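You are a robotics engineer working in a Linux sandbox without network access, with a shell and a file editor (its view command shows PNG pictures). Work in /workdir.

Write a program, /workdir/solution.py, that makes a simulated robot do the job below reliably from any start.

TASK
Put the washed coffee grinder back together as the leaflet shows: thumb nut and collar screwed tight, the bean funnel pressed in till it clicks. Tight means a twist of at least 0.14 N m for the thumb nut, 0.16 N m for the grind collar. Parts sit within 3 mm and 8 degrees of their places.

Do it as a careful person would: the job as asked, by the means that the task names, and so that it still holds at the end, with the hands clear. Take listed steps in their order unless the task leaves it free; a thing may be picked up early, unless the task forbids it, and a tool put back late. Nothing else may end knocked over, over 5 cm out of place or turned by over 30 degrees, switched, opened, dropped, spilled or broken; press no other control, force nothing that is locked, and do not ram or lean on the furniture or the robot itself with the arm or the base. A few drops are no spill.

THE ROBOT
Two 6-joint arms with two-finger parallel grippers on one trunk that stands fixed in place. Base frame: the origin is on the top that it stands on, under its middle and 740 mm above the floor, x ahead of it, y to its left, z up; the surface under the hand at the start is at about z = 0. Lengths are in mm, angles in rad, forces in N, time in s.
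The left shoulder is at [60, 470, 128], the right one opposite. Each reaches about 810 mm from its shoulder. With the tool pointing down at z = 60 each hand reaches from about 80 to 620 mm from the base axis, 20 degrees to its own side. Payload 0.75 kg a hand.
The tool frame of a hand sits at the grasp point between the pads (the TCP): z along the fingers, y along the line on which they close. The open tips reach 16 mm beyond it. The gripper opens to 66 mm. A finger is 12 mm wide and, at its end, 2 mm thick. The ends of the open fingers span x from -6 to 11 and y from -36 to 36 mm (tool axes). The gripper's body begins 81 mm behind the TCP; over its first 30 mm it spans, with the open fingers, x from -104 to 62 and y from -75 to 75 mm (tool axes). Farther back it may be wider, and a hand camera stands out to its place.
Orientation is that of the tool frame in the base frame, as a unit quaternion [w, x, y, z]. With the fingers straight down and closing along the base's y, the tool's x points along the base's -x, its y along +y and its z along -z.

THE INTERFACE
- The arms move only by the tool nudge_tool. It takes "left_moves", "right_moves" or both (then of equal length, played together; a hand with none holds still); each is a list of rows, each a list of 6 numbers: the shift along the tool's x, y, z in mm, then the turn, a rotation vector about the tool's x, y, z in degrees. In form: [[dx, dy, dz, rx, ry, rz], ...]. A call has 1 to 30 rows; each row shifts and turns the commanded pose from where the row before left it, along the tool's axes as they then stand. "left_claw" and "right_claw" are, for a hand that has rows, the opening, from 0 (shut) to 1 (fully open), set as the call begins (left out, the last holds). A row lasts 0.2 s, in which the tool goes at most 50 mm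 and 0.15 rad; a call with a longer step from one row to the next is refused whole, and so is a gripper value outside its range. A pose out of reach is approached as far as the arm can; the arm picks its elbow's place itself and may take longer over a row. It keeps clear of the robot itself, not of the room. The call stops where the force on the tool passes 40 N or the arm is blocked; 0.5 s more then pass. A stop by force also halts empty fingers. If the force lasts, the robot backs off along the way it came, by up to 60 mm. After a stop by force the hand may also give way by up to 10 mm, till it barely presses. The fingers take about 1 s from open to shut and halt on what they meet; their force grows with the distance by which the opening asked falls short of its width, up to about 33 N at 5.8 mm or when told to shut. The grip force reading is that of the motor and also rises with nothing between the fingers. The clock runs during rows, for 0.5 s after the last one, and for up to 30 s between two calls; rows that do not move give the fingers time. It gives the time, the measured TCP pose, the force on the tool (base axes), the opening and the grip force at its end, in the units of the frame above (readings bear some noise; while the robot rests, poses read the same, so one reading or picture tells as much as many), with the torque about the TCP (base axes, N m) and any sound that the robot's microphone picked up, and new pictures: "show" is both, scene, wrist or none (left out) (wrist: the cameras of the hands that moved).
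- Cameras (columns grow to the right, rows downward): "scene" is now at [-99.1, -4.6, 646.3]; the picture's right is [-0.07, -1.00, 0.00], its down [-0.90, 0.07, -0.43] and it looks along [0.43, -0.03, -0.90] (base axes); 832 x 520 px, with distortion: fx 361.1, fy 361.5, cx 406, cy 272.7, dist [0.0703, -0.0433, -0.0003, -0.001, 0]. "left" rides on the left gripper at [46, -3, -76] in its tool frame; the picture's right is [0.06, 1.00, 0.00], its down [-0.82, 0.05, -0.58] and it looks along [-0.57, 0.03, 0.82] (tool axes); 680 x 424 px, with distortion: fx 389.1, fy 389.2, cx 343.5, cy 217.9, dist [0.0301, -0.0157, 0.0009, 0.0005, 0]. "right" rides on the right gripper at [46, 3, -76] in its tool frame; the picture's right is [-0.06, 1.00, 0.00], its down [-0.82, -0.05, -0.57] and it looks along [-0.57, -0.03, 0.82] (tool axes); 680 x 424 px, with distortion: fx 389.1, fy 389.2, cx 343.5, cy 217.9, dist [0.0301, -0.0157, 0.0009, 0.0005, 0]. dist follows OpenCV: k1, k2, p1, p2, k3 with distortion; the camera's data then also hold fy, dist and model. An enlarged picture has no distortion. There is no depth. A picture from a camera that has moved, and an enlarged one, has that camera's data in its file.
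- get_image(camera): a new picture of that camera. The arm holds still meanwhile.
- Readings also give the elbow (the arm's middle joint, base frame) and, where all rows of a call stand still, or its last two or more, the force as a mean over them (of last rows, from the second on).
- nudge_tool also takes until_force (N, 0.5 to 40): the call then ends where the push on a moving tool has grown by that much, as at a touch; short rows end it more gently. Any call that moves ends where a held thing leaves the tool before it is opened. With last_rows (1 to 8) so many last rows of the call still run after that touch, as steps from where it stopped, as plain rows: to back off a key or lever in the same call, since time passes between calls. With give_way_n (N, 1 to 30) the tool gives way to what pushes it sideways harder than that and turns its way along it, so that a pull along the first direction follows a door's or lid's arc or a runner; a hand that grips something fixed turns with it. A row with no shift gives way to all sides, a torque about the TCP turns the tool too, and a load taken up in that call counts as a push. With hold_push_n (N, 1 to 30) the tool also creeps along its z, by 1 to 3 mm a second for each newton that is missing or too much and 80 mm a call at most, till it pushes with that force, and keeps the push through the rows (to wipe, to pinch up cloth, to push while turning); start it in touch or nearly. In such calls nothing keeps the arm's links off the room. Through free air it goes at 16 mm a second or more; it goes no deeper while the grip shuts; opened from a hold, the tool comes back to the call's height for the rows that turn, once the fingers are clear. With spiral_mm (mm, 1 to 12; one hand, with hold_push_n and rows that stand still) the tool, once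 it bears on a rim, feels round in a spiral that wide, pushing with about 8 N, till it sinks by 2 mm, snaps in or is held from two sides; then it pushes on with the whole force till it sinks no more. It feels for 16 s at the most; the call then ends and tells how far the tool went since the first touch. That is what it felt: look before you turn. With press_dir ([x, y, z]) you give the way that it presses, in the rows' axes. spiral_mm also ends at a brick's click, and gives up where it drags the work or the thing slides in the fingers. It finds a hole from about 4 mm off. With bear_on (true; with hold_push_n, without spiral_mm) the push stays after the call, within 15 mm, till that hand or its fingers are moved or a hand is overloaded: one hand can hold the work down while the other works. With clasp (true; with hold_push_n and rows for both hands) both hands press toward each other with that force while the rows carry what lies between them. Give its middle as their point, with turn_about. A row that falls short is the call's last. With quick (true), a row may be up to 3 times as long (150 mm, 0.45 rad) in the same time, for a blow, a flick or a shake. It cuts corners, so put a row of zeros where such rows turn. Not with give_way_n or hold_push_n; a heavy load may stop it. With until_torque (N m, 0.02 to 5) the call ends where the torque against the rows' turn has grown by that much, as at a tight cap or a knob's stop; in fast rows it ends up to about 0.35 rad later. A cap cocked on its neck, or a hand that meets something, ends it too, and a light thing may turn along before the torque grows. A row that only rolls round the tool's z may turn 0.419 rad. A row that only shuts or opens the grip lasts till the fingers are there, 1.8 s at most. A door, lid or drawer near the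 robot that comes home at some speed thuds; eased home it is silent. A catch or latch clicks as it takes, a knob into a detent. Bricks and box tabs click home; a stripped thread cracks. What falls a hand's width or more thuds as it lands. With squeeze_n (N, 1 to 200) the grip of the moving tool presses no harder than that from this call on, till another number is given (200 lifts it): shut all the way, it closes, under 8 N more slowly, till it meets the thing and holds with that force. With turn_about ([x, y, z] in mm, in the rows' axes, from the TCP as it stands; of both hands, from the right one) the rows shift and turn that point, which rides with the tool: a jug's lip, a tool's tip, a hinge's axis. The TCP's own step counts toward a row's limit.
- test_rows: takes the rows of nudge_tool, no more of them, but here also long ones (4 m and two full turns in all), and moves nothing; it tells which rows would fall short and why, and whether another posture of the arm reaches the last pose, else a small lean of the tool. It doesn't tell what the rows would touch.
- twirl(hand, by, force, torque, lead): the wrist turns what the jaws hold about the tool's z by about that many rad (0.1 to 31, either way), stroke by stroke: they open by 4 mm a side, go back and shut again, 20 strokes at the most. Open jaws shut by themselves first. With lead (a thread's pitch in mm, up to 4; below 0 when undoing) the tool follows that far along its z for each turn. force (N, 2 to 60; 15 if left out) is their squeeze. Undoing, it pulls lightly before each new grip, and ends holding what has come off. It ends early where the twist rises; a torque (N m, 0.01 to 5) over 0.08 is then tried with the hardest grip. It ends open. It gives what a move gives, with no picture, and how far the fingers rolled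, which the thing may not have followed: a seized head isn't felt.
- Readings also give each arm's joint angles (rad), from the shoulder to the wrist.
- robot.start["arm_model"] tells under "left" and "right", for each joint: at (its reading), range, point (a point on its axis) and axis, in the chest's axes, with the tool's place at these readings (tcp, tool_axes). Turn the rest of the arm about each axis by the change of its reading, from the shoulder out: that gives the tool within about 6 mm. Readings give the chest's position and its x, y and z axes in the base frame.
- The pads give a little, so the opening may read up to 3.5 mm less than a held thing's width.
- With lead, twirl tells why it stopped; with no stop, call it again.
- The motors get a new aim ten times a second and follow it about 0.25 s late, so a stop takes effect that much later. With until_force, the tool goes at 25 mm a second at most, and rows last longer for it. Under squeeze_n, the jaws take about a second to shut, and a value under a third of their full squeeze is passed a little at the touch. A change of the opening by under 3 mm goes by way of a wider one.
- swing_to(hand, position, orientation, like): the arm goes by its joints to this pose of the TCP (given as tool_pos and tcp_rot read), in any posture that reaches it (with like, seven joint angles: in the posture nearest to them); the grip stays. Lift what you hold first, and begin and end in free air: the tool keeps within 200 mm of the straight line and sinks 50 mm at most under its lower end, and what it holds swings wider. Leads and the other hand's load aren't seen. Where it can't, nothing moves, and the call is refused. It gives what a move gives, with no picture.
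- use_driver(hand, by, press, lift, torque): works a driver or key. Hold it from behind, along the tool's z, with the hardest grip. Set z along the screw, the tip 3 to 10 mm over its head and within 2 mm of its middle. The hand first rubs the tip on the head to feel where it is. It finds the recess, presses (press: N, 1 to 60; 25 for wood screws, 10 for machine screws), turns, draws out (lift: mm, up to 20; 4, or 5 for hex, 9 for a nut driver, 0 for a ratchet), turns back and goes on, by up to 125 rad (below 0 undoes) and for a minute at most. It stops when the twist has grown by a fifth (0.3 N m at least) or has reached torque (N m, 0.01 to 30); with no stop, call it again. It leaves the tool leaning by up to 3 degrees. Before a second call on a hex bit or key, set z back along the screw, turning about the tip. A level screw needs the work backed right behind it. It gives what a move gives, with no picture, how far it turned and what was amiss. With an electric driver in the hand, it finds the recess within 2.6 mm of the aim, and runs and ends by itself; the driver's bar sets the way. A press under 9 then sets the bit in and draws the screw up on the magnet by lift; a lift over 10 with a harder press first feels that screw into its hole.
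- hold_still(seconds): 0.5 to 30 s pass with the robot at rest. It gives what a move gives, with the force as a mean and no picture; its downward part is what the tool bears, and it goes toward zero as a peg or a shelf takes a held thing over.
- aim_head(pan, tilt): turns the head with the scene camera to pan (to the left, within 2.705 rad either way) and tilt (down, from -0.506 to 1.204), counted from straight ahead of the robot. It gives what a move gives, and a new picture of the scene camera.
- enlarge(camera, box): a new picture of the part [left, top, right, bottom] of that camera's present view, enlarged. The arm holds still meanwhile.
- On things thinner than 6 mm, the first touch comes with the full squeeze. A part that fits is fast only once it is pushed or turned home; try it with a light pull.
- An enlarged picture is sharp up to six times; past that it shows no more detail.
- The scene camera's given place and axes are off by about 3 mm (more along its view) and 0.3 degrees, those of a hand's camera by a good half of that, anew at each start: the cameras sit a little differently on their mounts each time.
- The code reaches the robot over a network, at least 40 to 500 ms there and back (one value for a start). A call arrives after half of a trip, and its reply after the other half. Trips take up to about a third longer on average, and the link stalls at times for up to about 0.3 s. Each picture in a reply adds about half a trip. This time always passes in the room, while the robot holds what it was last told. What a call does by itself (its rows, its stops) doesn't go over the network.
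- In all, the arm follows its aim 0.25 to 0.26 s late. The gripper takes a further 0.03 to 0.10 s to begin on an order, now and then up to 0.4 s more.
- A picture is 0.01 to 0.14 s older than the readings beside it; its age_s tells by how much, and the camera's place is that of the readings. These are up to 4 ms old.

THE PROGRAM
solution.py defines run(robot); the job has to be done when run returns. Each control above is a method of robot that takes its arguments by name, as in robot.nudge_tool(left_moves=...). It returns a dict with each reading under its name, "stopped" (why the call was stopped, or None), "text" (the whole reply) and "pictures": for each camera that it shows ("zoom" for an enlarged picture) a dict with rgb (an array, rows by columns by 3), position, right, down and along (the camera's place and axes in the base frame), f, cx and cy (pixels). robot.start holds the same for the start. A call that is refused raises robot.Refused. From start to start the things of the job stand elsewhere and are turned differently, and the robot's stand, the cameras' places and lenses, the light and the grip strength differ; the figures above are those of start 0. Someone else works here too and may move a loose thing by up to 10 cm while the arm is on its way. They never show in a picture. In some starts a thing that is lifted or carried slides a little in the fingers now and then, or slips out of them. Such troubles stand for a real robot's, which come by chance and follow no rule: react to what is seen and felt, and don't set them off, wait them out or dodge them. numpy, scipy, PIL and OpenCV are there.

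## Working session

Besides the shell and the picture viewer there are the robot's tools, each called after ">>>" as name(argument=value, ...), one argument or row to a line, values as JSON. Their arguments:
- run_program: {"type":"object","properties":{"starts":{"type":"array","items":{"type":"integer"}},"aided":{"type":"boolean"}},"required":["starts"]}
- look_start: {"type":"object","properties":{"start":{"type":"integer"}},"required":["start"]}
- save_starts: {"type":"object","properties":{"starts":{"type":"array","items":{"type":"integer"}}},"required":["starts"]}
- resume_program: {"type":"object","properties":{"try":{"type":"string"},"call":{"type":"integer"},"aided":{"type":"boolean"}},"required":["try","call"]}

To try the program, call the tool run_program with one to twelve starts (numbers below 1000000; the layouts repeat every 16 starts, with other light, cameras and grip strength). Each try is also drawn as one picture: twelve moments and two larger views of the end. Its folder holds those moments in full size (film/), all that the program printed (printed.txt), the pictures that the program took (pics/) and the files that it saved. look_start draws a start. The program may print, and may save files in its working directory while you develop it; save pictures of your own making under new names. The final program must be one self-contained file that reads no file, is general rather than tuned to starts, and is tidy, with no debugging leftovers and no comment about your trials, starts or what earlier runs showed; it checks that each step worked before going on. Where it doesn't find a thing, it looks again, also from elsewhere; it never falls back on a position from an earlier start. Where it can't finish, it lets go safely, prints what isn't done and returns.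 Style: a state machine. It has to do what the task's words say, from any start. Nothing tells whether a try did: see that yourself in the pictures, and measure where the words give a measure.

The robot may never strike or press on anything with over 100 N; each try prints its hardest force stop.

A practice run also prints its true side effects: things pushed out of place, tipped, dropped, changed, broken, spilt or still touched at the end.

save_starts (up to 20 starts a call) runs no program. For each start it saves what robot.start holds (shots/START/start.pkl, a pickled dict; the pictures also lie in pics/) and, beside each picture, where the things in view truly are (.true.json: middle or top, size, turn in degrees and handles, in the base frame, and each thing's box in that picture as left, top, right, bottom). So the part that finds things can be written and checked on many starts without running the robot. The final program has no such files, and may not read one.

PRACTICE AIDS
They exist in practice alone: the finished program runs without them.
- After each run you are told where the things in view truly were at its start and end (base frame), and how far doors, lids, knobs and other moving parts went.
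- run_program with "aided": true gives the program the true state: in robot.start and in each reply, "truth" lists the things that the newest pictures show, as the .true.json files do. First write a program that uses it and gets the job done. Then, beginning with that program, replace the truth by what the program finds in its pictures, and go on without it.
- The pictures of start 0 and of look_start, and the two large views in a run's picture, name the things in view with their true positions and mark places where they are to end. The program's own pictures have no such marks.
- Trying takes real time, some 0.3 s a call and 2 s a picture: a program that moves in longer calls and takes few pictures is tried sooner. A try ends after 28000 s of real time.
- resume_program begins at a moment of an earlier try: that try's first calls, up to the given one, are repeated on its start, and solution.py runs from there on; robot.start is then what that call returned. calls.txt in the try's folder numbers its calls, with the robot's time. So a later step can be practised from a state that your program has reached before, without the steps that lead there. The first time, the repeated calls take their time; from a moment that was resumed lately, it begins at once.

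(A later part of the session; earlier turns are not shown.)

```bash
cd /workdir && cat src/g_rig.py src/i_find.py
```

```text
# ---------------------------------------------------------------- moving and looking

STILL = [0.0] * 6
HAND_BOXES = [((-32, 32), (-75, 75), (-104, -80)), ((-106, -58), (-23, 23), (-140, -90)),
              ((-62, 25), (-28, 28), (-215, -100)), ((34, 62), (-12, 12), (-102, -72))]


class Trouble(Exception):
    """A step did not go as planned."""


def rod(a, b, radius):
    """A square bar from a to b."""
    side = unit(np.cross(b - a, (0.01, 0.02, 1)))
    up = unit(np.cross(side, b - a))
    corners = np.array([side + up, side - up, -side - up, up - side]) * radius
    return Block(a + corners, b + corners, drawn=False)


class Rig:
    """The robot, and the belief about where its hands and the things truly are."""

    def __init__(self, robot):
        self.robot, self.reply = robot, robot.start
        self.arms = [Arm(side, robot.start) for side in ("left", "right")]
        self.belief = Belief()
        self.carrier = {}
        self.latched = False
        self.lenses = {arm: View(robot.start["pictures"][arm.side]) for arm in self.arms}
        self.overview = View(robot.start["pictures"]["scene"])
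        self.belief.put("scene", np.eye(4), spread([2.5, 2.5, 4], 0.35))
        for arm in self.arms:
            place = arm.jacobian(np.array([1, 0.2, 1.2, 0, 1.6, 0]))[:3] / 7
            self.belief.put(arm.side, np.zeros(6), inv(np.diag(OFFSET_SPREAD ** -2) + place.T @ place))
            mount = inv(arm.forward(arm.joints)) @ self.lenses[arm].pose
            self.belief.put((arm.side, "camera"), mount, spread(2.0, 0.22))

    def call(self, control, **arguments):
        reply = getattr(self.robot, control)(**arguments)
        if "left_tool_pos" in reply:
            self.reply = reply
            for sound in re.findall("snap|click|pop", str(reply.get("heard"))):
                self.latched = sound != "pop"
            for arm in self.arms:
                before = arm.joints
                arm.read(reply)
                self.belief.loosen(arm.side, np.diag(OFFSET_DRIFT ** 2) * norm(arm.joints - before))
        return reply

    # Poses in the room, as believed.

    def tool(self, arm, q=None):
        return arm.forward((arm.joints if q is None else q) + self.belief[arm.side])

    def joints_for(self, arm, tool):
        return arm.inverse(tool) - self.belief[arm.side]

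    def where(self, thing):
        carrier = self.carrier[thing]
        if carrier is None:
            return self.belief[thing]
        return (self.tool(carrier) if isinstance(carrier, Arm) else self.where(carrier)) @ self.belief[thing]

    def note(self, thing, at, cov, carrier=None):
        self.carrier[thing] = carrier
        self.belief.put(thing, at, cov)

    def forget(self, thing):
        self.carrier.pop(thing, None)

    def hand_over(self, thing, carrier, cov):
        """From now on a thing moves with an arm, with another thing, or (None) not at all."""
        def measure():
            if carrier is None:
                return self.where(thing)
            return inv(self.tool(carrier) if isinstance(carrier, Arm) else self.where(carrier)) @ self.where(thing)

        self.belief.derive(thing, measure, cov)
        self.carrier[thing] = carrier

    def in_hand(self, thing):
        return isinstance(self.carrier.get(thing), Arm)

    def held(self, arm):
        return next((thing for thing, carrier in self.carrier.items() if carrier is arm), None)

    # Moving.

    def nudge(self, arm, rows, **options):
        """Plays rows on one arm; False if the robot stopped or fell short of them."""
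        reply = self.call("nudge_tool", **{arm.side + "_moves": rows}, **options)
        if not (reply["stopped"] or any("out of reach" in key for key in reply)):
            return True
        arm.halt()
        if "left the tool" in str(reply["stopped"]):
            self.forget(self.held(arm))
            raise Trouble("a part slipped out of the fingers")
        return False

    def drive(self, arm, path, pace=45, free=True):
        """Plays a path of joint angles, through free air or in touch with something."""
        start = arm.joints
        rows = arm.rows(arm.lead(path), pace) + [STILL]
        if not all(self.nudge(arm, rows[k:k + 30]) for k in range(0, len(rows), 30)):
            raise Trouble("the arm was stopped")
        if free:
            arm.learn_sag(np.abs(arm.joints - start)[:5].max())

    def straight(self, arm, goal, start=None):
        """Joint angles along the straight line of the tool to a pose."""
        start = self.tool(arm) if start is None else start
        step = to_twist(inv(start) @ goal)
        count = int(max(norm(step[:3]) / 12, norm(step[3:]) / 0.1)) + 1
        shares = np.r_[min(0.5, 1.5 / (norm(step[:3]) + 1e-6)), np.arange(1, count + 1) / count]
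        return [self.joints_for(arm, start @ from_twist(step * share)) for share in shares]

    def slide(self, arm, goal, pace=12, free=True):
        self.drive(arm, self.straight(arm, goal), pace, free)

    def settle(self, arm, goal, point, level, height, tries=5, pace=12):
        """Moves until a point of the tool is where the pose `goal` has it."""
        for _ in range(tries):
            miss = apply(self.tool(arm), point) - apply(goal, point)
            turn = norm(to_twist(inv(goal) @ self.tool(arm))[3:])
            if norm(miss[:2]) < level and abs(miss[2]) < height and turn < 0.8 * DEG:
                break
            self.slide(arm, goal, pace)

    def roll(self, arm, by, **options):
        """Turns only the last joint, clockwise; False if the robot stopped early."""
        count = int(abs(by) / 0.4) + 1
        ran = self.nudge(arm, [[0, 0, 0, 0, 0, by / count / DEG]] * count + [STILL] * 2, **options)
        if ran:
            arm.aim = arm.aim + (0, 0, 0, 0, 0, arm.sign * by)
            arm.slid = np.r_[arm.slid[:5], arm.holding(arm.joints)[5]]
        return ran

    def twist(self, arm):
        """The twist with which the hand turns something clockwise."""
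        return -arm.forward(arm.joints)[:3, 2] @ self.reply[arm.side + "_moment"]

    def set_gap(self, arm, gap, squeeze=200):
        claw = {arm.side + "_claw": float(np.clip(gap / FULL_GAP, 0, 1))}
        if not self.nudge(arm, [STILL], squeeze_n=squeeze, **claw):
            raise Trouble("the fingers were stopped")

    # Looking.

    def hand_view(self, arm):
        self.nudge(arm, [STILL], show="wrist")
        view, q = View(self.reply["pictures"][arm.side]), arm.joints
        view.camera = lambda: self.tool(arm, q) @ self.belief[arm.side, "camera"]
        view.cover = lambda: Group((finger_cover(arm.gap), self.tool(arm, q)))
        self.belief.loosen(arm.side, np.eye(6) * 3e-4 ** 2)
        return view

    def scene_view(self, picture):
        view = View(picture)
        given = view.pose
        view.camera = lambda: given @ self.belief["scene"]
        view.cover = lambda: Group(*[self.arm_cover(arm) for arm in self.arms], POLE)
        return view

    def aim_head(self, pan, tilt):
        self.overview = self.scene_view(self.call("aim_head", pan=pan, tilt=tilt)["pictures"]["scene"])
        return self.overview

    def enlarge(self, middle, width):
        size = np.array([self.overview.width, self.overview.height])
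        half = size * width / size[0] / 2
        middle = np.clip(middle, half, size - half)
        window = np.round(np.r_[middle - half, middle + half]).astype(int).tolist()
        return self.call("enlarge", camera="scene", box=window)["pictures"]["zoom"]

    def close_view(self, point):
        """An enlarged picture of the scene around a point."""
        return self.scene_view(self.enlarge(self.overview.project(point), self.overview.width / 3.2))

    def wide_view(self, points, zoom=2.5):
        """One sharp picture of the scene around many points, put together from enlarged ones."""
        over = self.overview
        pixels = over.project(points).clip(0, (over.width, over.height))
        low, span = pixels.min(0), np.ptp(pixels, axis=0)
        width = 1.06 * max(span[0] / 3, span[1] / 2 * over.width / over.height)
        tiles = [self.enlarge(low + span * (u, v), width) for u in (1 / 6, 1 / 2, 5 / 6) for v in (1 / 4, 3 / 4)]
        focal, (cx, cy) = zoom * over.focal[0], zoom * (over.centre - low)
        canvas = np.empty((*(zoom * span[::-1]).astype(int), 3), np.uint8)
        canvas[:] = np.median(tiles[3]["rgb"], (0, 1))
        for tile in tiles:
            scale = focal / tile["f"]
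            warp = np.array([[scale, 0, cx - scale * tile["cx"]], [0, scale, cy - scale * tile["cy"]]])
            cv2.warpAffine(np.ascontiguousarray(tile["rgb"]), warp, canvas.shape[1::-1], canvas,
                           borderMode=cv2.BORDER_TRANSPARENT)
        return self.scene_view({**tiles[0], "rgb": canvas, "f": focal, "cx": cx, "cy": cy})

    def arm_cover(self, arm):
        elbow, tool = arm.links(arm.joints + self.belief[arm.side])
        hand = Group(finger_cover(arm.gap), *[box(*b, drawn=False) for b in HAND_BOXES])
        return Group((hand, tool), rod(arm.shoulder, elbow, 45),
                     rod(elbow, apply(tool, (0, 0, -HAND_LENGTH)), 40),
                     (Group(post(105, 0, 25), post(70, 0, 130)), shift(*arm.shoulder[:2], 0)))

    def prepare(self, view, without=()):
        """Puts a view where it is believed to be, with all that may hide things in it."""
        view.pose = view.camera()
        view.blockers = [view.cover()] + [Group((thing.shape, self.where(thing)))
                                          for thing in self.carrier if thing not in without]

    def fit(self, view, shape, place, slack=0.0, turns=(0,)):
        """Fits a shape near the pose that `place` gives."""
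        def measure():
            return inv(view.camera()) @ place()

        cov = self.belief.scatter(measure) + spread(0.15, 0.1) + slack
        fit = search(view, shape, place(), cov, turns=turns)
        fit.learn = lambda: self.belief.learn(measure, inv(view.pose) @ fit.pose, cov, fit.cov)
        return fit

    def match(self, view, shape, place, least):
        """Fits a shape, and learns from it if it is there."""
        fit = self.fit(view, shape, place)
        if fit.holds(least):
            fit.learn()
        return fit.holds(least)

    def locate(self, view, thing, least=0.4):
        self.prepare(view, [thing])
        return self.match(view, thing.shape, lambda: self.where(thing), least)

    def follow(self, view, thing, play, least=0.4):
        """Like locate, for a thing that may have moved by as much as the covariance `play`."""
        self.prepare(view, [thing])
        near, far = (self.fit(view, thing.shape, lambda: self.where(thing), slack) for slack in (0.0, play))
        if far.holds(least) and far.support > near.support + 0.05:
            self.belief.loosen(thing, play)
            near = far
        if near.holds(least):
            near.learn()
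        return near.holds(least)

    def is_gone(self, view, thing):
        """Whether a view should show a thing well, and does not."""
        self.prepare(view, [thing])
        fit = self.fit(view, thing.shape, lambda: self.where(thing))
        return fit.count >= 40 and not fit.holds(0.24)

    def read_turn(self, view, part):
        """Learns how a round part with a key is turned; False if the view does not tell."""
        self.prepare(view, [part])
        turn, margin = likeliest_turn(view, part.shape, self.where(part), part.period)
        if margin > 3 and abs(turn) > 4 * DEG:
            self.belief.derive(part, lambda: self.belief[part] @ rot_z(turn), spread(0.3, [0, 0, 3]))
            self.locate(view, part, 0.25)
        return margin > 3

    def check_camera(self, arm, view):
        """Learns from the empty fingers how the camera sits on the hand."""
        view.pose, view.blockers = view.camera(), []
        return self.match(view, make_fingers(arm.gap), lambda: self.tool(arm), 0.45)


# ---------------------------------------------------------------- finding things

TABLE = grid_points((-20, 680), (-600, 600), (0, 60), 100)
GROUND = grid_points((0, 660), (-580, 580), (10, 10), 9.9)
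CELL = 50.0


def standing(sideways, turn=0.0, at=np.eye(4)):
    """Covariance of the pose `at` of something that rests on a level surface."""
    return spread([sideways, sideways, 0.1], [0.05, 0.05, turn + 0.01], pose(at[:3, :3].T))


def has_heading(part, at):
    """Whether a part's outline changes as it is turned on the table."""
    return part is CHUTE or has_fallen(at)


def likeliest(view, shape, guesses, cov, count, apart):
    """Fits of a standing shape from the best few starts near some guesses, best first."""
    starts = []
    for _, at in sorted((found for guess in guesses for found in proposals(view, shape, guess, cov)),
                        key=lambda found: -found[0]):
        if all(norm(to_twist(inv(at) @ other) * [1, 1, 1, 50, 50, 50]) > apart for other in starts):
            starts.append(at)
        if len(starts) == count:
            break
    fits = [refine(view, shape, refine(view, shape, at, cov).pose, cov) for at in starts]
    return sorted(fits, key=lambda fit: -fit.merit())


def outline(view, thing, at):
    """The convex outline of a thing in a picture."""
    edges = thing.shape.edges(apply(inv(at), view.pose[:3, 3]), 6.0)
    return cv2.convexHull(view.project(apply(at, edges[:, :3])).clip(-500, 3000).astype(np.int32))


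def tint(view, part, at):
    """Shade, redness and yellowness of a part against the table around it."""
    hull = outline(view, part, at)
    left, top, width, height = cv2.boundingRect(hull)
    corner = np.maximum((left - width // 2, top - height // 2), 0)
    patch = view.rgb[corner[1]:max(0, top + 3 * height // 2), corner[0]:max(0, left + 3 * width // 2)] + 4.0
    mask = np.zeros(patch.shape[:2], np.uint8)
    if mask.size:
        cv2.fillConvexPoly(mask, (hull - corner).astype(np.int32), 1)
    if mask.all() or not mask.any():
        return np.full(3, 9.0)
    ratio = np.log(patch[mask == 1] / np.percentile(patch[mask == 0], 75, axis=0))
    return np.r_[np.percentile(ratio.mean(1), 35), np.percentile(-np.diff(ratio), 70, axis=0)]


def likeness(view, part, fit):
    """How well a fit's edges and colour suit a part."""
    off = np.abs(tint(view, part, fit.pose) - part.tint) - (0.4, 0.15, 0.3)
    return fit.merit() - 0.5 * norm(off.clip(0))


def find_body(rig, view):
    """Looks for the grinder around the largest green patch."""
    rig.prepare(view, list(rig.carrier))
    colour = cv2.blur(view.rgb, (5, 5)) + 6.0
    colour = np.log(colour / np.median(colour, (0, 1)))
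    green = (colour[..., 1] - colour[..., 0] > 0.35) & (colour[..., 1] - colour[..., 2] > -0.1)
    count, _, stats, middles = cv2.connectedComponentsWithStats(green.astype(np.uint8))
    if count < 2:
        return False
    column = view.on_level(middles[1:][[stats[1:, cv2.CC_STAT_AREA].argmax()]], 110)[0]
    guesses = [shift(*column[:2], 0) @ rot_z(turn) @ shift(-30, 0, 0) for turn in TURNS]
    for fit in likeliest(view, BODY.shape, guesses, standing(15, 4), 5, 10)[:1]:
        if fit.holds(0.35):
            rig.note(BODY, upright(fit.pose), standing(8, 3))
            return rig.locate(view, BODY, 0.35)
    return False


def find_leaflet(rig, view):
    """Looks for the leaflet, which stands behind the parts and faces the robot."""
    rig.prepare(view, [LEAFLET])
    view.blockers = view.blockers[1:]
    guesses = [shift(*spot) @ rot_z(turn) for spot in grid_points((420, 740), (-480, 480), (0, 0), 80)
               for turn in np.arange(-2, 3) * 12 * DEG]
    for fit in likeliest(view, LEAFLET.shape, guesses, standing(16, 3), 8, 15)[:1]:
        if fit.holds(0.45):
            rig.note(LEAFLET, upright(fit.pose), standing(6, 2))
    return LEAFLET in rig.carrier


def find_on_seat(rig, view, part):
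    """Looks whether a part has fallen into its place, or onto the guide above it."""
    rig.note(part, part.seat_at((part.seat[2, 3] + part.entry) / 2), spread([2, 2, 8], [4, 4, 0]), BODY)
    if not (rig.locate(view, part, 0.5) and rig.where(part)[2, 3] > part.seat[2, 3] - 4):
        rig.forget(part)


def free_ground(rig):
    """Points just above the table where no known thing stands."""
    return GROUND[Room(rig, rig.arms[0]).distances(GROUND) > 8]


def unexplained(rig, view):
    """Free ground at which a view shows more than the bare table."""
    edges = view.slopes(3).max(0)
    for thing in rig.carrier:
        rig.prepare(view, [thing])
        for pixel in view.project(apply(rig.where(thing), visible_edges(view, thing.shape, rig.where(thing))[:, :3])):
            cv2.circle(edges, pixel.astype(int).tolist(), 14 if thing is LEAFLET else 9, 0, -1)
    rig.prepare(view)
    ground = free_ground(rig)
    ground = ground[view.sees(ground)]
    columns, rows = view.project(ground).astype(int).T
    return ground[cv2.blur(edges, (25, 25))[rows, columns] > 0.3]


def is_vacant(rig, view, part, at):
    """Whether a part could stand somewhere and be seen there, given the known things."""
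    rig.prepare(view)
    points = apply(at, part_points(part) * (0.7, 0.7, 1))
    middle = tuple(view.project(points.mean(0)))
    behind = any(cv2.pointPolygonTest(outline(view, thing, rig.where(thing)), middle, False) > 0
                 for thing in rig.carrier if thing in PARTS and view.inside(view.project(rig.where(thing)[:3, 3])))
    return not behind and view.sees(points).mean() > 0.4 and Room(rig, rig.arms[0]).distances(points).min() > 0


def candidates(rig, view, kinds):
    """Poses at which some (part, way of resting) might be on the unexplained ground: (merit, part, pose)."""
    cells, counts = np.unique(np.round(unexplained(rig, view)[:, :2] / CELL), axis=0, return_counts=True)
    view.blockers = []
    for part, rest in kinds:
        turns, cov = (TURNS, standing(11, 6, rest)) if has_heading(part, rest) else ([0], standing(11))
        guesses = [shift(*cell * CELL, 0) @ rot_z(turn) @ rest for cell in cells[counts > 1] for turn in turns]
        for fit in likeliest(view, part.shape, guesses, cov, 6, 12):
            yield likeness(view, part, fit), part, upright(fit.pose @ inv(rest)) @ rest


def find_parts(rig, view, parts, fallen=None):
    """Looks for parts anywhere in a view, and notes those that it shows clearly.

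    They are taken to stand upright, all but the one that may have fallen.
    """
    plain = [(part, np.eye(4)) for part in parts if part not in (CHUTE, fallen)]
    others = [(part, rest) for part in parts if part in (CHUTE, fallen)
              for rest in part.rests[:None if part is fallen else 1]]
    for kinds in filter(None, (plain, others)):
        for merit, part, at in sorted(candidates(rig, view, kinds), key=lambda found: -found[0]):
            if merit > 0.45 and part not in rig.carrier and is_vacant(rig, view, part, at):
                rig.note(part, at, standing(8, 4 if part.period or has_heading(part, at) else 0, at))
                if not rig.locate(view, part):
                    rig.forget(part)


def places_to_search(rig, view):
    """Ground where a missing part may be, as (x, y, z, weight): unexplained in a view, or hidden."""
    odd = unexplained(rig, view)
    rig.prepare(view, [LEAFLET])
    ground = free_ground(rig)
    hidden = ground[~view.sees(ground)]
    places = np.vstack([np.c_[odd, np.full(len(odd), 3.0)], np.c_[hidden, np.ones(len(hidden))]])
    places[:, 3] *= np.exp(-norm(places[:, :3] - rig.where(BODY)[:3, 3], axis=1) / 200)
    return places
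```

```bash
cd /workdir && cat src/h_plan.py; sed -n 1,250p src/j_job.py
```

```text
# ---------------------------------------------------------------- choosing grips and ways

FINGERTIP = np.array([(-1.3, 0, 15.5), (8.6, 0, 15.5)])
FINGER = np.array([[(-1.3, 0, 15.5), (8.6, 0, 15.5), (8.6, 2, 15.5), (-1.3, 2, 15.5)],
                   [(-15.3, 3.6, -25), (16.5, 4.3, -25), (16.7, 19.2, -25), (-15.3, 19.2, -25)],
                   [(-30, 5, -62), (30, 5, -62), (30, 29, -62), (-30, 29, -62)]])
PAD = (3.6, 0, 11)
POLE = Group(post(55, 0, 35), rod(np.zeros(3), np.array([-130.0, 0, 600]), 28))
ARM_BASE = Group(post(105, 0, 25), post(75, 0, 150))


def grid_points(xs, ys, zs, pitch):
    axes = [np.linspace(a, b, int((b - a) / pitch) + 2) if b > a else [a] for a, b in (xs, ys, zs)]
    return np.stack(np.meshgrid(*axes), -1).reshape(-1, 3)


@functools.lru_cache(256)
def hand_points(gap, above=15.5):
    """Points all over a hand with its fingers `gap` apart, from `above` on its z upward."""
    finger = np.vstack([np.linspace(a, b, 5).reshape(-1, 3) for a, b in zip(FINGER, FINGER[1:])])
    finger = finger[finger[:, 2] <= above] + (0, gap / 2, 0)
    rail, *rest = [grid_points(*b, pitch) for b, pitch in zip(HAND_BOXES, (22, 26, 45, 30))]
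    rail[:, 0] *= np.interp(np.abs(rail[:, 1]), (20, 75), (1, 0.65))
    return np.vstack([rail, *rest, finger, finger * (1, -1, 1)])


def part_points(part):
    rim = part.radius * np.c_[np.cos(TURNS[::2]), np.sin(TURNS[::2]), np.zeros(12)]
    return np.vstack([rim, rim + (0, 0, part.height), rim / 2])


def raised(at, by):
    return shift(0, 0, by) @ at


def upright(at):
    return shift(at[0, 3], at[1, 3], 0) @ rot_z(yaw_of(at))


def has_fallen(at):
    return tilt_of(at) > 35 * DEG


def about(point, turn):
    """A rotation, given as a vector, about a point."""
    return shift(*point) @ from_twist(np.r_[0, 0, 0, turn]) @ shift(*np.negative(point))


def cheapest(options):
    return sorted((option for option in options if option[0] < np.inf), key=lambda option: option[0])


class Grip:
    """The tool's pose in a part's frame.

    It leans about the line on which the fingers close.  Where room is short it also stands
    askew to the part, which then squares itself up between the closing fingers.  A fallen part
    is approached along the fingers, and may be stood up on an edge, from which it tips upright.
    """

    def __init__(self, part, hold, turn=0.0, lean=0.0, skew=(0, 0), fallen=False):
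        self.hold, self.lean, self.skew = hold, lean, np.array([skew[0], 0, skew[1]])
        self.opening = min(FULL_GAP, hold.width + 2 * part.spare + 50 * norm(skew))
        self.rise = max(part.height - hold.tips + 10, fallen * (part.radius + 16))
        tool = downward(turn, lean)
        x, y, _ = apply(rot_z(turn), (*hold.spot, 0)) - apply(tool, PAD)
        self.square = shift(x, y, hold.tips - apply(tool, FINGERTIP)[:, 2].min()) @ tool
        self.pose = self.square @ about(PAD, self.skew)
        self.cost = 2.5 * lean ** 2 + 0.5 * (lean < 0) + 4 * norm(skew)
        self.back, self.resting = np.array([0, 0, 1.0]), np.eye(4)
        if fallen:
            self.back = -self.pose[:3, 2]
            tipped = about(np.zeros(3), (lean - np.clip(lean, -44 * DEG, 44 * DEG)) * tool[:3, 1])
            self.resting = raised(tipped, -apply(tipped, part.points)[:, 2].min())

    def backed(self, by):
        return shift(*by * self.back) @ self.pose


def all_grips(part, fallen):
    steep = np.array([60, 68, 76] if fallen else []) * DEG
    return [Grip(part, hold, turn, lean, skew, fallen) for hold in part.holds for turn in hold.turns
            for lean in [*hold.leans, *steep, *-steep] for skew in hold.skews]


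class Room:
    """What an arm has to keep clear of."""

    def __init__(self, rig, arm, without=()):
        self.rig, self.arm = rig, arm
        self.solids = [(thing.hull, inv(rig.where(thing)), thing.radius) for thing in rig.carrier
                       if thing not in without and not rig.in_hand(thing)]
        self.solids += [(POLE, np.eye(4), 170)] + [(ARM_BASE, shift(*-a.shoulder[:2], 0), 110)
                                                   for a in rig.arms]
        self.wall = max([620] + [rig.where(t)[0, 3] + min(t.radius, 100) + 20 for t in rig.carrier])

    def distances(self, points, most=60.0):
        found = np.minimum(most, self.wall - points[:, 0])
        for hull, back, radius in self.solids:
            local = apply(back, points)
            near = np.hypot(local[:, 0], local[:, 1]) < radius + most
            if near.any():
                found[near] = np.minimum(found[near], hull.distance(local[near]))
        return found

    def clearance(self, postures, points, low=1.0):
        """The least room, over some joint angles, for the forearm and points that ride on the tool.

        Room above the table counts `low` times.
        """
        cloud = []
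        for q in postures:
            elbow, tool = self.arm.links(q + self.rig.belief[self.arm.side])
            forearm = np.linspace(apply(tool, (0, 0, -HAND_LENGTH)), elbow, 8)[:6] - (0, 0, 35)
            cloud += [apply(tool, points), forearm]
        cloud = np.vstack(cloud)
        return min(self.distances(cloud).min(), low * cloud[:, 2].min())

    def strain(self, q):
        """How awkward a posture is for the arm; infinite out of its range."""
        wrist = apply(self.arm.forward(q), (0, 0, -HAND_LENGTH)) - self.arm.shoulder
        if not in_range(q) or norm(wrist[:2]) < 140:
            return np.inf
        edge = np.minimum(q - JOINT_LOW, JOINT_HIGH - q).clip(None, 0.3) / 0.3
        return 0.5 * q[3] ** 2 + 0.04 * q[5] ** 2 + ((1 - edge) ** 2).sum()

    def cost(self, tools, points, wanted=25):
        """How awkward and tight the worst of some tool poses is."""
        postures = [self.rig.joints_for(self.arm, tool) for tool in tools]
        if not all(map(in_range, postures)):
            return np.inf
        room = self.clearance(postures, points, low=wanted)
        tight = 3 * max(0, 1 - room / wanted) ** 2 + 0.5 * max(0, 10 - room) if room > 3 else np.inf
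        return max(map(self.strain, postures)) + tight

    def way_to(self, goal, points):
        """Joint angles to pass on the way to `goal`, well clear of everything; None if none."""
        start = self.arm.joints

        def clear(a, b):
            count = int(np.abs(b - a) @ [500, 500, 400, 250, 250, 100] / 22) + 2
            return self.clearance(np.linspace(a, b, count), points)

        ends = [min(30, clear(q, q) - 2) for q in (start, goal)]
        if clear(start, goal) >= min(ends):
            return [goal]
        rng, best = np.random.default_rng(0), (-np.inf, None)
        for attempt in range(120):
            bold = 0.15 + attempt / 150
            vias = [start + share * (goal - start) + bold * rng.normal([0, -0.7, 0.1, 0, 0.2, 0],
                                                                       [0.3, 0.5, 0.7, 0, 0.5, 0])
                    for share in sorted(rng.uniform([0, 0.5], [0.5, 1]))]
            if max(map(self.strain, vias)) == np.inf:
                continue
            room = np.inf
            for a, b, need in zip([start, *vias], [*vias, goal], (ends[0], 30, ends[1])):
                room = min(room, clear(a, b) - need)
                if room < best[0]:
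                    break
            if room > best[0]:
                best = room, [*vias, goal]
            if room >= 0:
                break
        return best[1] if best[0] > -min(12, min(ends) / 2) else None

    def viewpoints(self, spots, distance, near=None):
        """Tool poses from which the hand's camera sees some spots, cheapest first: (cost, pose)."""
        arm, middle, options = self.arm, spots.mean(0), []
        lens, points = self.rig.lenses[arm], hand_points(FULL_GAP)
        lens.blockers = [Group(*[(hull, inv(back)) for hull, back, _ in self.solids])]
        for swing in np.arange(-4, 5) * 0.3:
            for lean in np.array([-24, -12, 0, 12, 24]) * DEG:
                for away in distance * np.array([1, 1.3, 1.7]):
                    tool = downward(arm.heading(middle) + swing, lean)
                    camera = tool @ self.rig.belief[arm.side, "camera"]
                    move = shift(*(middle - apply(camera, (0, -0.15 * away, away))))
                    cost = self.cost([move @ tool], points, wanted=45) + away / distance + lean ** 2
                    if cost < np.inf:
                        lens.pose = move @ camera
                        cost += 5 * (1 - lens.sees(spots).mean())
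                        if near is not None:
                            cost += 0.5 * norm(to_twist(inv(near) @ tool)[3:])
                        options.append((cost, move @ tool))
        return cheapest(options)


def take_cost(room, grip, at):
    return room.cost([at @ grip.pose, at @ grip.backed(grip.rise)], hand_points(grip.opening))


def seat_options(room, part, grip_pose, width):
    """Ways to hold a part over its seat, cheapest first: (cost, the part's turn)."""
    body, points = room.rig.where(BODY), hand_points(min(FULL_GAP, width + 8), above=-20)
    turns = np.arange(0, 2 * PI - 0.01, part.period) if part.period else TURNS
    return cheapest((room.cost([body @ part.seat_at(z, turn) @ grip_pose
                                for z in (part.release, part.approach)], points, wanted=15), turn)
                    for turn in turns)


def rest_options(room, grip, spot):
    """Ways to hold a part on a spot of the table, cheapest first: (cost, the part's pose)."""
    facing = room.arm.heading(spot[:3, 3]) - np.arctan2(-grip.square[0, 1], grip.square[1, 1])
    poses = [spot @ rot_z(facing + turn) @ grip.resting for turn in np.arange(-3, 4) * PI / 6]
    return cheapest((room.cost([at @ grip.square, raised(at @ grip.square, grip.rise)],
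                               hand_points(grip.opening)), at) for at in poses)


class Planner:
    """Chooses how one part gets to its seat: at once, or by way of a handier spot."""

    def __init__(self, rig, part):
        self.rig, self.part, self.grips = rig, part, all_grips(part, False)
        self.rooms = {arm: Room(rig, arm, [part]) for arm in rig.arms}
        self.seatings = {}

    def takes(self, at):
        """Ways to take the part where it stands at a pose, cheapest first: (cost, arm, grip)."""
        grips = all_grips(self.part, True) if has_fallen(at) else self.grips
        return cheapest((take_cost(room, grip, at) + grip.cost, arm, grip)
                        for arm, room in self.rooms.items() for grip in grips)

    def seat_cost(self, arm, grip):
        period = self.part.period
        key = arm, grip.hold, grip.lean, period and round(yaw_of(grip.square @ rot_x(PI)) % period, 2)
        if key not in self.seatings:
            seats = grip.hold.seats and grip.lean in grip.hold.leans
            options = seats and seat_options(self.rooms[arm], self.part, grip.square, grip.hold.width)
            self.seatings[key] = options[0][0] if options else np.inf
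        return self.seatings[key]

    def direct(self, at):
        return cheapest((cost + self.seat_cost(arm, grip), arm, grip, None) for cost, arm, grip in self.takes(at))

    def free_spots(self):
        room, points = self.rooms[self.rig.arms[0]], part_points(self.part)
        spots = [shift(x, y, 0) for x in range(150, 480, 40) for y in range(-240, 241, 40)]
        return [spot for spot in spots if room.distances(apply(spot, points)).min() > 32]

    def relays(self, at):
        takes = {}
        for take in self.takes(at):
            takes.setdefault((take[1], take[2].hold, take[2].lean), take)
        lasts = cheapest((self.seat_cost(arm, grip) + grip.cost, arm, grip)
                         for arm in self.rig.arms for grip in self.grips)
        legs, keyed = [], self.part.period == 2 * PI
        for _, placer, last in lasts[:1]:
            for spot in self.free_spots():
                for second, _ in rest_options(self.rooms[placer], last, spot)[:1]:
                    firsts = ([(cost + more, arm, grip, rest)
                               for more, rest in rest_options(self.rooms[arm], grip, spot)[:7 if keyed else 1]]
                              for cost, arm, grip in takes.values())
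                    legs += [(leg[0] + second, leg) for leg in next(filter(None, firsts), [])]
        return cheapest((then[0] + first / 2, arm, grip, rest)
                        for _, (first, arm, grip, rest) in cheapest(legs)[:30 if keyed else 6]
                        for then in self.direct(upright(rest))[:1])

    def options(self, relay_cost):
        """All the ways, cheapest first: (cost, arm, grip, resting pose or None)."""
        at = self.rig.where(self.part)
        options = self.direct(at)
        if not options or options[0][0] > relay_cost:
            options += [(cost + relay_cost, *rest) for cost, *rest in self.relays(at)]
        return cheapest(options)


# ---------------------------------------------------------------- the job

HEAD_POSES = [(0, 0.97), (0.3, 0.85), (-0.3, 0.85)]
MOST_TROUBLES = 7
MOST_LOOKS = 12
ROLL_LIMIT = 2.85
FINGERS = (0, 0, 11)


class Job:
    """The state machine: every state is a method that returns the next one."""

    def __init__(self, robot):
        self.rig = Rig(robot)
        self.todo = list(PARTS)
        self.arm = self.rig.arms[0]
        self.uncalibrated = list(self.rig.arms)
        self.grip = self.rest = self.places = None
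        self.surveyed = False
        self.looks, self.turn = 0, 0.0
        self.begin_part()

    def begin_part(self):
        self.troubles = self.attempts = 0
        self.screwed, self.tight = 0.0, False

    @property
    def part(self):
        return self.todo[0]

    def run(self):
        state = self.choose
        while state:
            try:
                state = state()
            except (Trouble, self.rig.robot.Refused) as trouble:
                print("Trouble:", trouble)
                self.troubles += 1
                state = self.recover if self.todo and self.troubles < MOST_TROUBLES + 3 else None
        if self.todo:
            print("Not done:", ", ".join(part.name for part in self.todo))
        else:
            print("The grinder is put together.")

    def choose(self):
        if not self.todo or self.troubles >= MOST_TROUBLES:
            return self.finish
        if not self.surveyed or self.part in self.missing():
            return self.survey
        return self.inspect if self.rig.carrier[self.part] is BODY else self.plan

    def finish(self):
        for arm in self.rig.arms:
            self.park(arm)

    # Ways through the room.

    def within_reach(self, arm, tool):
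        """The pose, leaning about the fingertips as far as the arm needs it to."""
        heading = arm.heading(tool[:3, 3])
        for lean in np.arange(0, 45) * DEG:
            leaning = about(apply(tool, FINGERS), lean * np.array([np.sin(heading), -np.cos(heading), 0])) @ tool
            if in_range(self.rig.joints_for(arm, leaning)):
                return leaning
        raise Trouble("a pose is out of reach")

    def travel(self, arm, tool):
        rig, load = self.rig, self.rig.held(arm)
        points = hand_points(round(arm.gap))
        if load:
            points = np.vstack([points, apply(rig.belief[load], part_points(load))])
        way = Room(rig, arm).way_to(rig.joints_for(arm, tool), points)
        if way is None:
            raise Trouble("there is no clear way")
        rig.drive(arm, way, pace=20 if load else 45)

    def rise(self, by, pace=12):
        self.rig.slide(self.arm, self.within_reach(self.arm, raised(self.rig.tool(self.arm), by)), pace)

    def ease(self):
        """Takes the push off what the hand bears on."""
        self.rig.slide(self.arm, self.rig.tool(self.arm), pace=4, free=False)

    def park(self, arm):
        tool = shift(*arm.shoulder[:2], 0) @ shift(200, -50 * arm.sign, 300) @ downward(-0.2 * arm.sign)
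        if norm(self.rig.tool(arm)[:3, 3] - tool[:3, 3]) > 40:
            self.travel(arm, tool)

    def use(self, arm):
        for other in self.rig.arms:
            if other is not arm:
                self.park(other)
        self.arm = arm

    def use_nearer_arm(self):
        place = self.rig.where(self.part)[:3, 3]
        self.use(min(self.rig.arms, key=lambda arm: norm(arm.shoulder - place)))

    # Finding out where things are.

    def missing(self):
        return [part for part in self.todo if part not in self.rig.carrier]

    def find(self, view, parts):
        find_parts(self.rig, view, parts, fallen=self.part if self.troubles else None)

    def survey(self):
        """Looks over the whole table with the head's camera."""
        rig = self.rig
        for arm in rig.arms:
            self.park(arm)
        rig.aim_head(*HEAD_POSES[0 if BODY in rig.carrier else self.troubles % len(HEAD_POSES)])
        view = rig.wide_view(TABLE)
        if not (BODY in rig.carrier and self.follow_grinder(view) or find_body(rig, view)):
            raise Trouble("the grinder is not in sight")
        if not find_leaflet(rig, rig.overview):
            find_leaflet(rig, view)
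        for part in self.todo:
            if part in rig.carrier and rig.is_gone(view, part):
                rig.forget(part)
        if self.troubles and self.part not in rig.carrier:
            find_on_seat(rig, view, self.part)
        self.find(view, self.missing())
        self.places, self.looks, self.surveyed = places_to_search(rig, view), 0, True
        return self.calibrate

    def follow_grinder(self, view):
        return self.rig.follow(view, BODY, standing(6, 3), 0.45)

    def watch_grinder(self):
        """Looks with the head's camera whether the grinder still stands where it did."""
        rig = self.rig
        view = rig.close_view(apply(rig.where(BODY), (0, 0, 70)))
        if not self.follow_grinder(view) and rig.is_gone(view, BODY):
            raise Trouble("the grinder is not where it was seen")

    def calibrate(self):
        """Each hand looks at its fingers and at the grinder, to learn where it truly is."""
        if not self.uncalibrated:
            return self.seek
        rig, arm = self.rig, self.uncalibrated[0]
        self.use(arm)
        shaft = apply(rig.where(BODY), (SHAFT_X, 0, 260))
        for swing, back, gap in ((0.0, 130, FULL_GAP), (0.7 * arm.sign, 100, 36)):
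            tool = shift(*shaft) @ rot_z(arm.heading(shaft) - swing) @ shift(-back, 0, 0) @ downward(0)
            beyond = max(0, norm((tool[:3, 3] - arm.shoulder)[:2]) - 490)
            tool = shift(*beyond * unit((arm.shoulder - tool[:3, 3]) * (1, 1, 0))) @ tool
            if not rig.locate(self.look_from(self.within_reach(arm, tool), gap), BODY):
                raise Trouble("the grinder is not where it was seen")
        self.uncalibrated.pop(0)
        return self.calibrate

    def seek(self):
        """Looks with a hand's camera for the parts that the head's camera did not show."""
        rig, places = self.rig, self.places
        if not self.missing() or not len(places) or self.looks == MOST_LOOKS:
            if self.part in self.missing():
                raise Trouble("the " + self.part.name + " is not to be found")
            return self.choose
        seeds = places[::max(1, len(places) // 300)]
        gaps = norm(places[:, :2] - seeds[:, None, :2], axis=2)
        gaps = gaps[((gaps < 50) @ places[:, 3]).argmax()]
        spots, self.places = places[gaps < 80, :3], places[gaps > 40]
        self.looks += 1
        for _, arm, tool in cheapest((cost, arm, tool) for arm in rig.arms
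                                     for cost, tool in Room(rig, arm).viewpoints(spots[::3], 250)[:1])[:1]:
            self.use(arm)
            view = self.look_from(tool, FULL_GAP)
            rig.locate(view, BODY)
            self.find(view, self.missing())
            rig.prepare(view)
            near = norm(self.places[:, :3] - view.pose[:3, 3], axis=1) < 380
            self.places = self.places[~(near & view.sees(self.places[:, :3]))]
        return self.seek

    def look_from(self, tool, gap):
        rig, arm = self.rig, self.arm
        if abs(arm.gap - gap) > 1:
            rig.set_gap(arm, gap)
        self.travel(arm, tool)
        view = rig.hand_view(arm)
        rig.check_camera(arm, view)
        return view

    # Picking a part up.

    def plan(self):
        """Chooses the hand and its grip; another good one when troubles keep coming."""
        options = Planner(self.rig, self.part).options(1.2)
        if not options:
            raise Trouble("no hand can take the " + self.part.name)
        good = [option for option in options if option[0] < options[0][0] + 1]
        _, arm, self.grip, self.rest = good[3 * max(0, self.troubles - 1) % len(good)]
        self.use(arm)
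        return self.approach

    def grasp_pose(self, rise=0.0):
        return self.rig.where(self.part) @ self.grip.backed(rise)

    def viewpoint(self, near):
        """A pose from which the hand sees the part; another one after each trouble."""
        spots = apply(self.rig.where(self.part), part_points(self.part))
        options = Room(self.rig, self.arm).viewpoints(spots, 165 + self.part.radius, near)
        if not options:
            raise Trouble("the hand cannot get a view of the " + self.part.name)
        return options[min(2 * self.troubles, len(options) - 1)][1]

    def find_anew(self, view, part):
        self.rig.forget(part)
        self.find(view, [part])
        if part not in self.rig.carrier:
            raise Trouble("the " + part.name + " is not where it was seen")

    def has_moved(self, view):
        """Finds the part in a hand's view; True if it is not as it was when the grip was chosen."""
        rig, part = self.rig, self.part
        before = rig.where(part)
        if not rig.follow(view, part, standing(6, 6 if has_heading(part, before) else 0, before)):
            self.find_anew(view, part)
        if part.period and part is not CHUTE:
            rig.read_turn(view, part)
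        change = to_twist(inv(before) @ rig.where(part))
        return norm(change[:3]) > 10 or norm(change[3:]) > 5 * DEG

    def approach(self):
        """Looks at the part and its neighbours from close by."""
        rig, arm = self.rig, self.arm
        view = self.look_from(self.viewpoint(self.grasp_pose()), self.grip.opening)
        moved = self.has_moved(view)
        for other in self.todo[1:]:
            near = other in rig.carrier and norm((rig.where(other) - rig.where(self.part))[:3, 3]) < 200
            if near and rig.is_gone(view, other):
                self.find_anew(view, other)
                moved = True
        if moved:
            self.plan()
        return self.hover if self.arm is arm else self.approach

    def hover(self):
        """Brings the open fingers over the part, and looks once more."""
        if not self.has_moved(self.look_from(self.grasp_pose(self.grip.rise), self.grip.opening)):
            return self.take
        self.attempts += 1
        if self.attempts > 4:
            raise Trouble("the " + self.part.name + " is seen differently each time")
        return self.plan

    def gripping(self):
        return max(0.6, self.grip.hold.width - 4.5) < self.arm.gap < self.grip.hold.width + 2.5
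```

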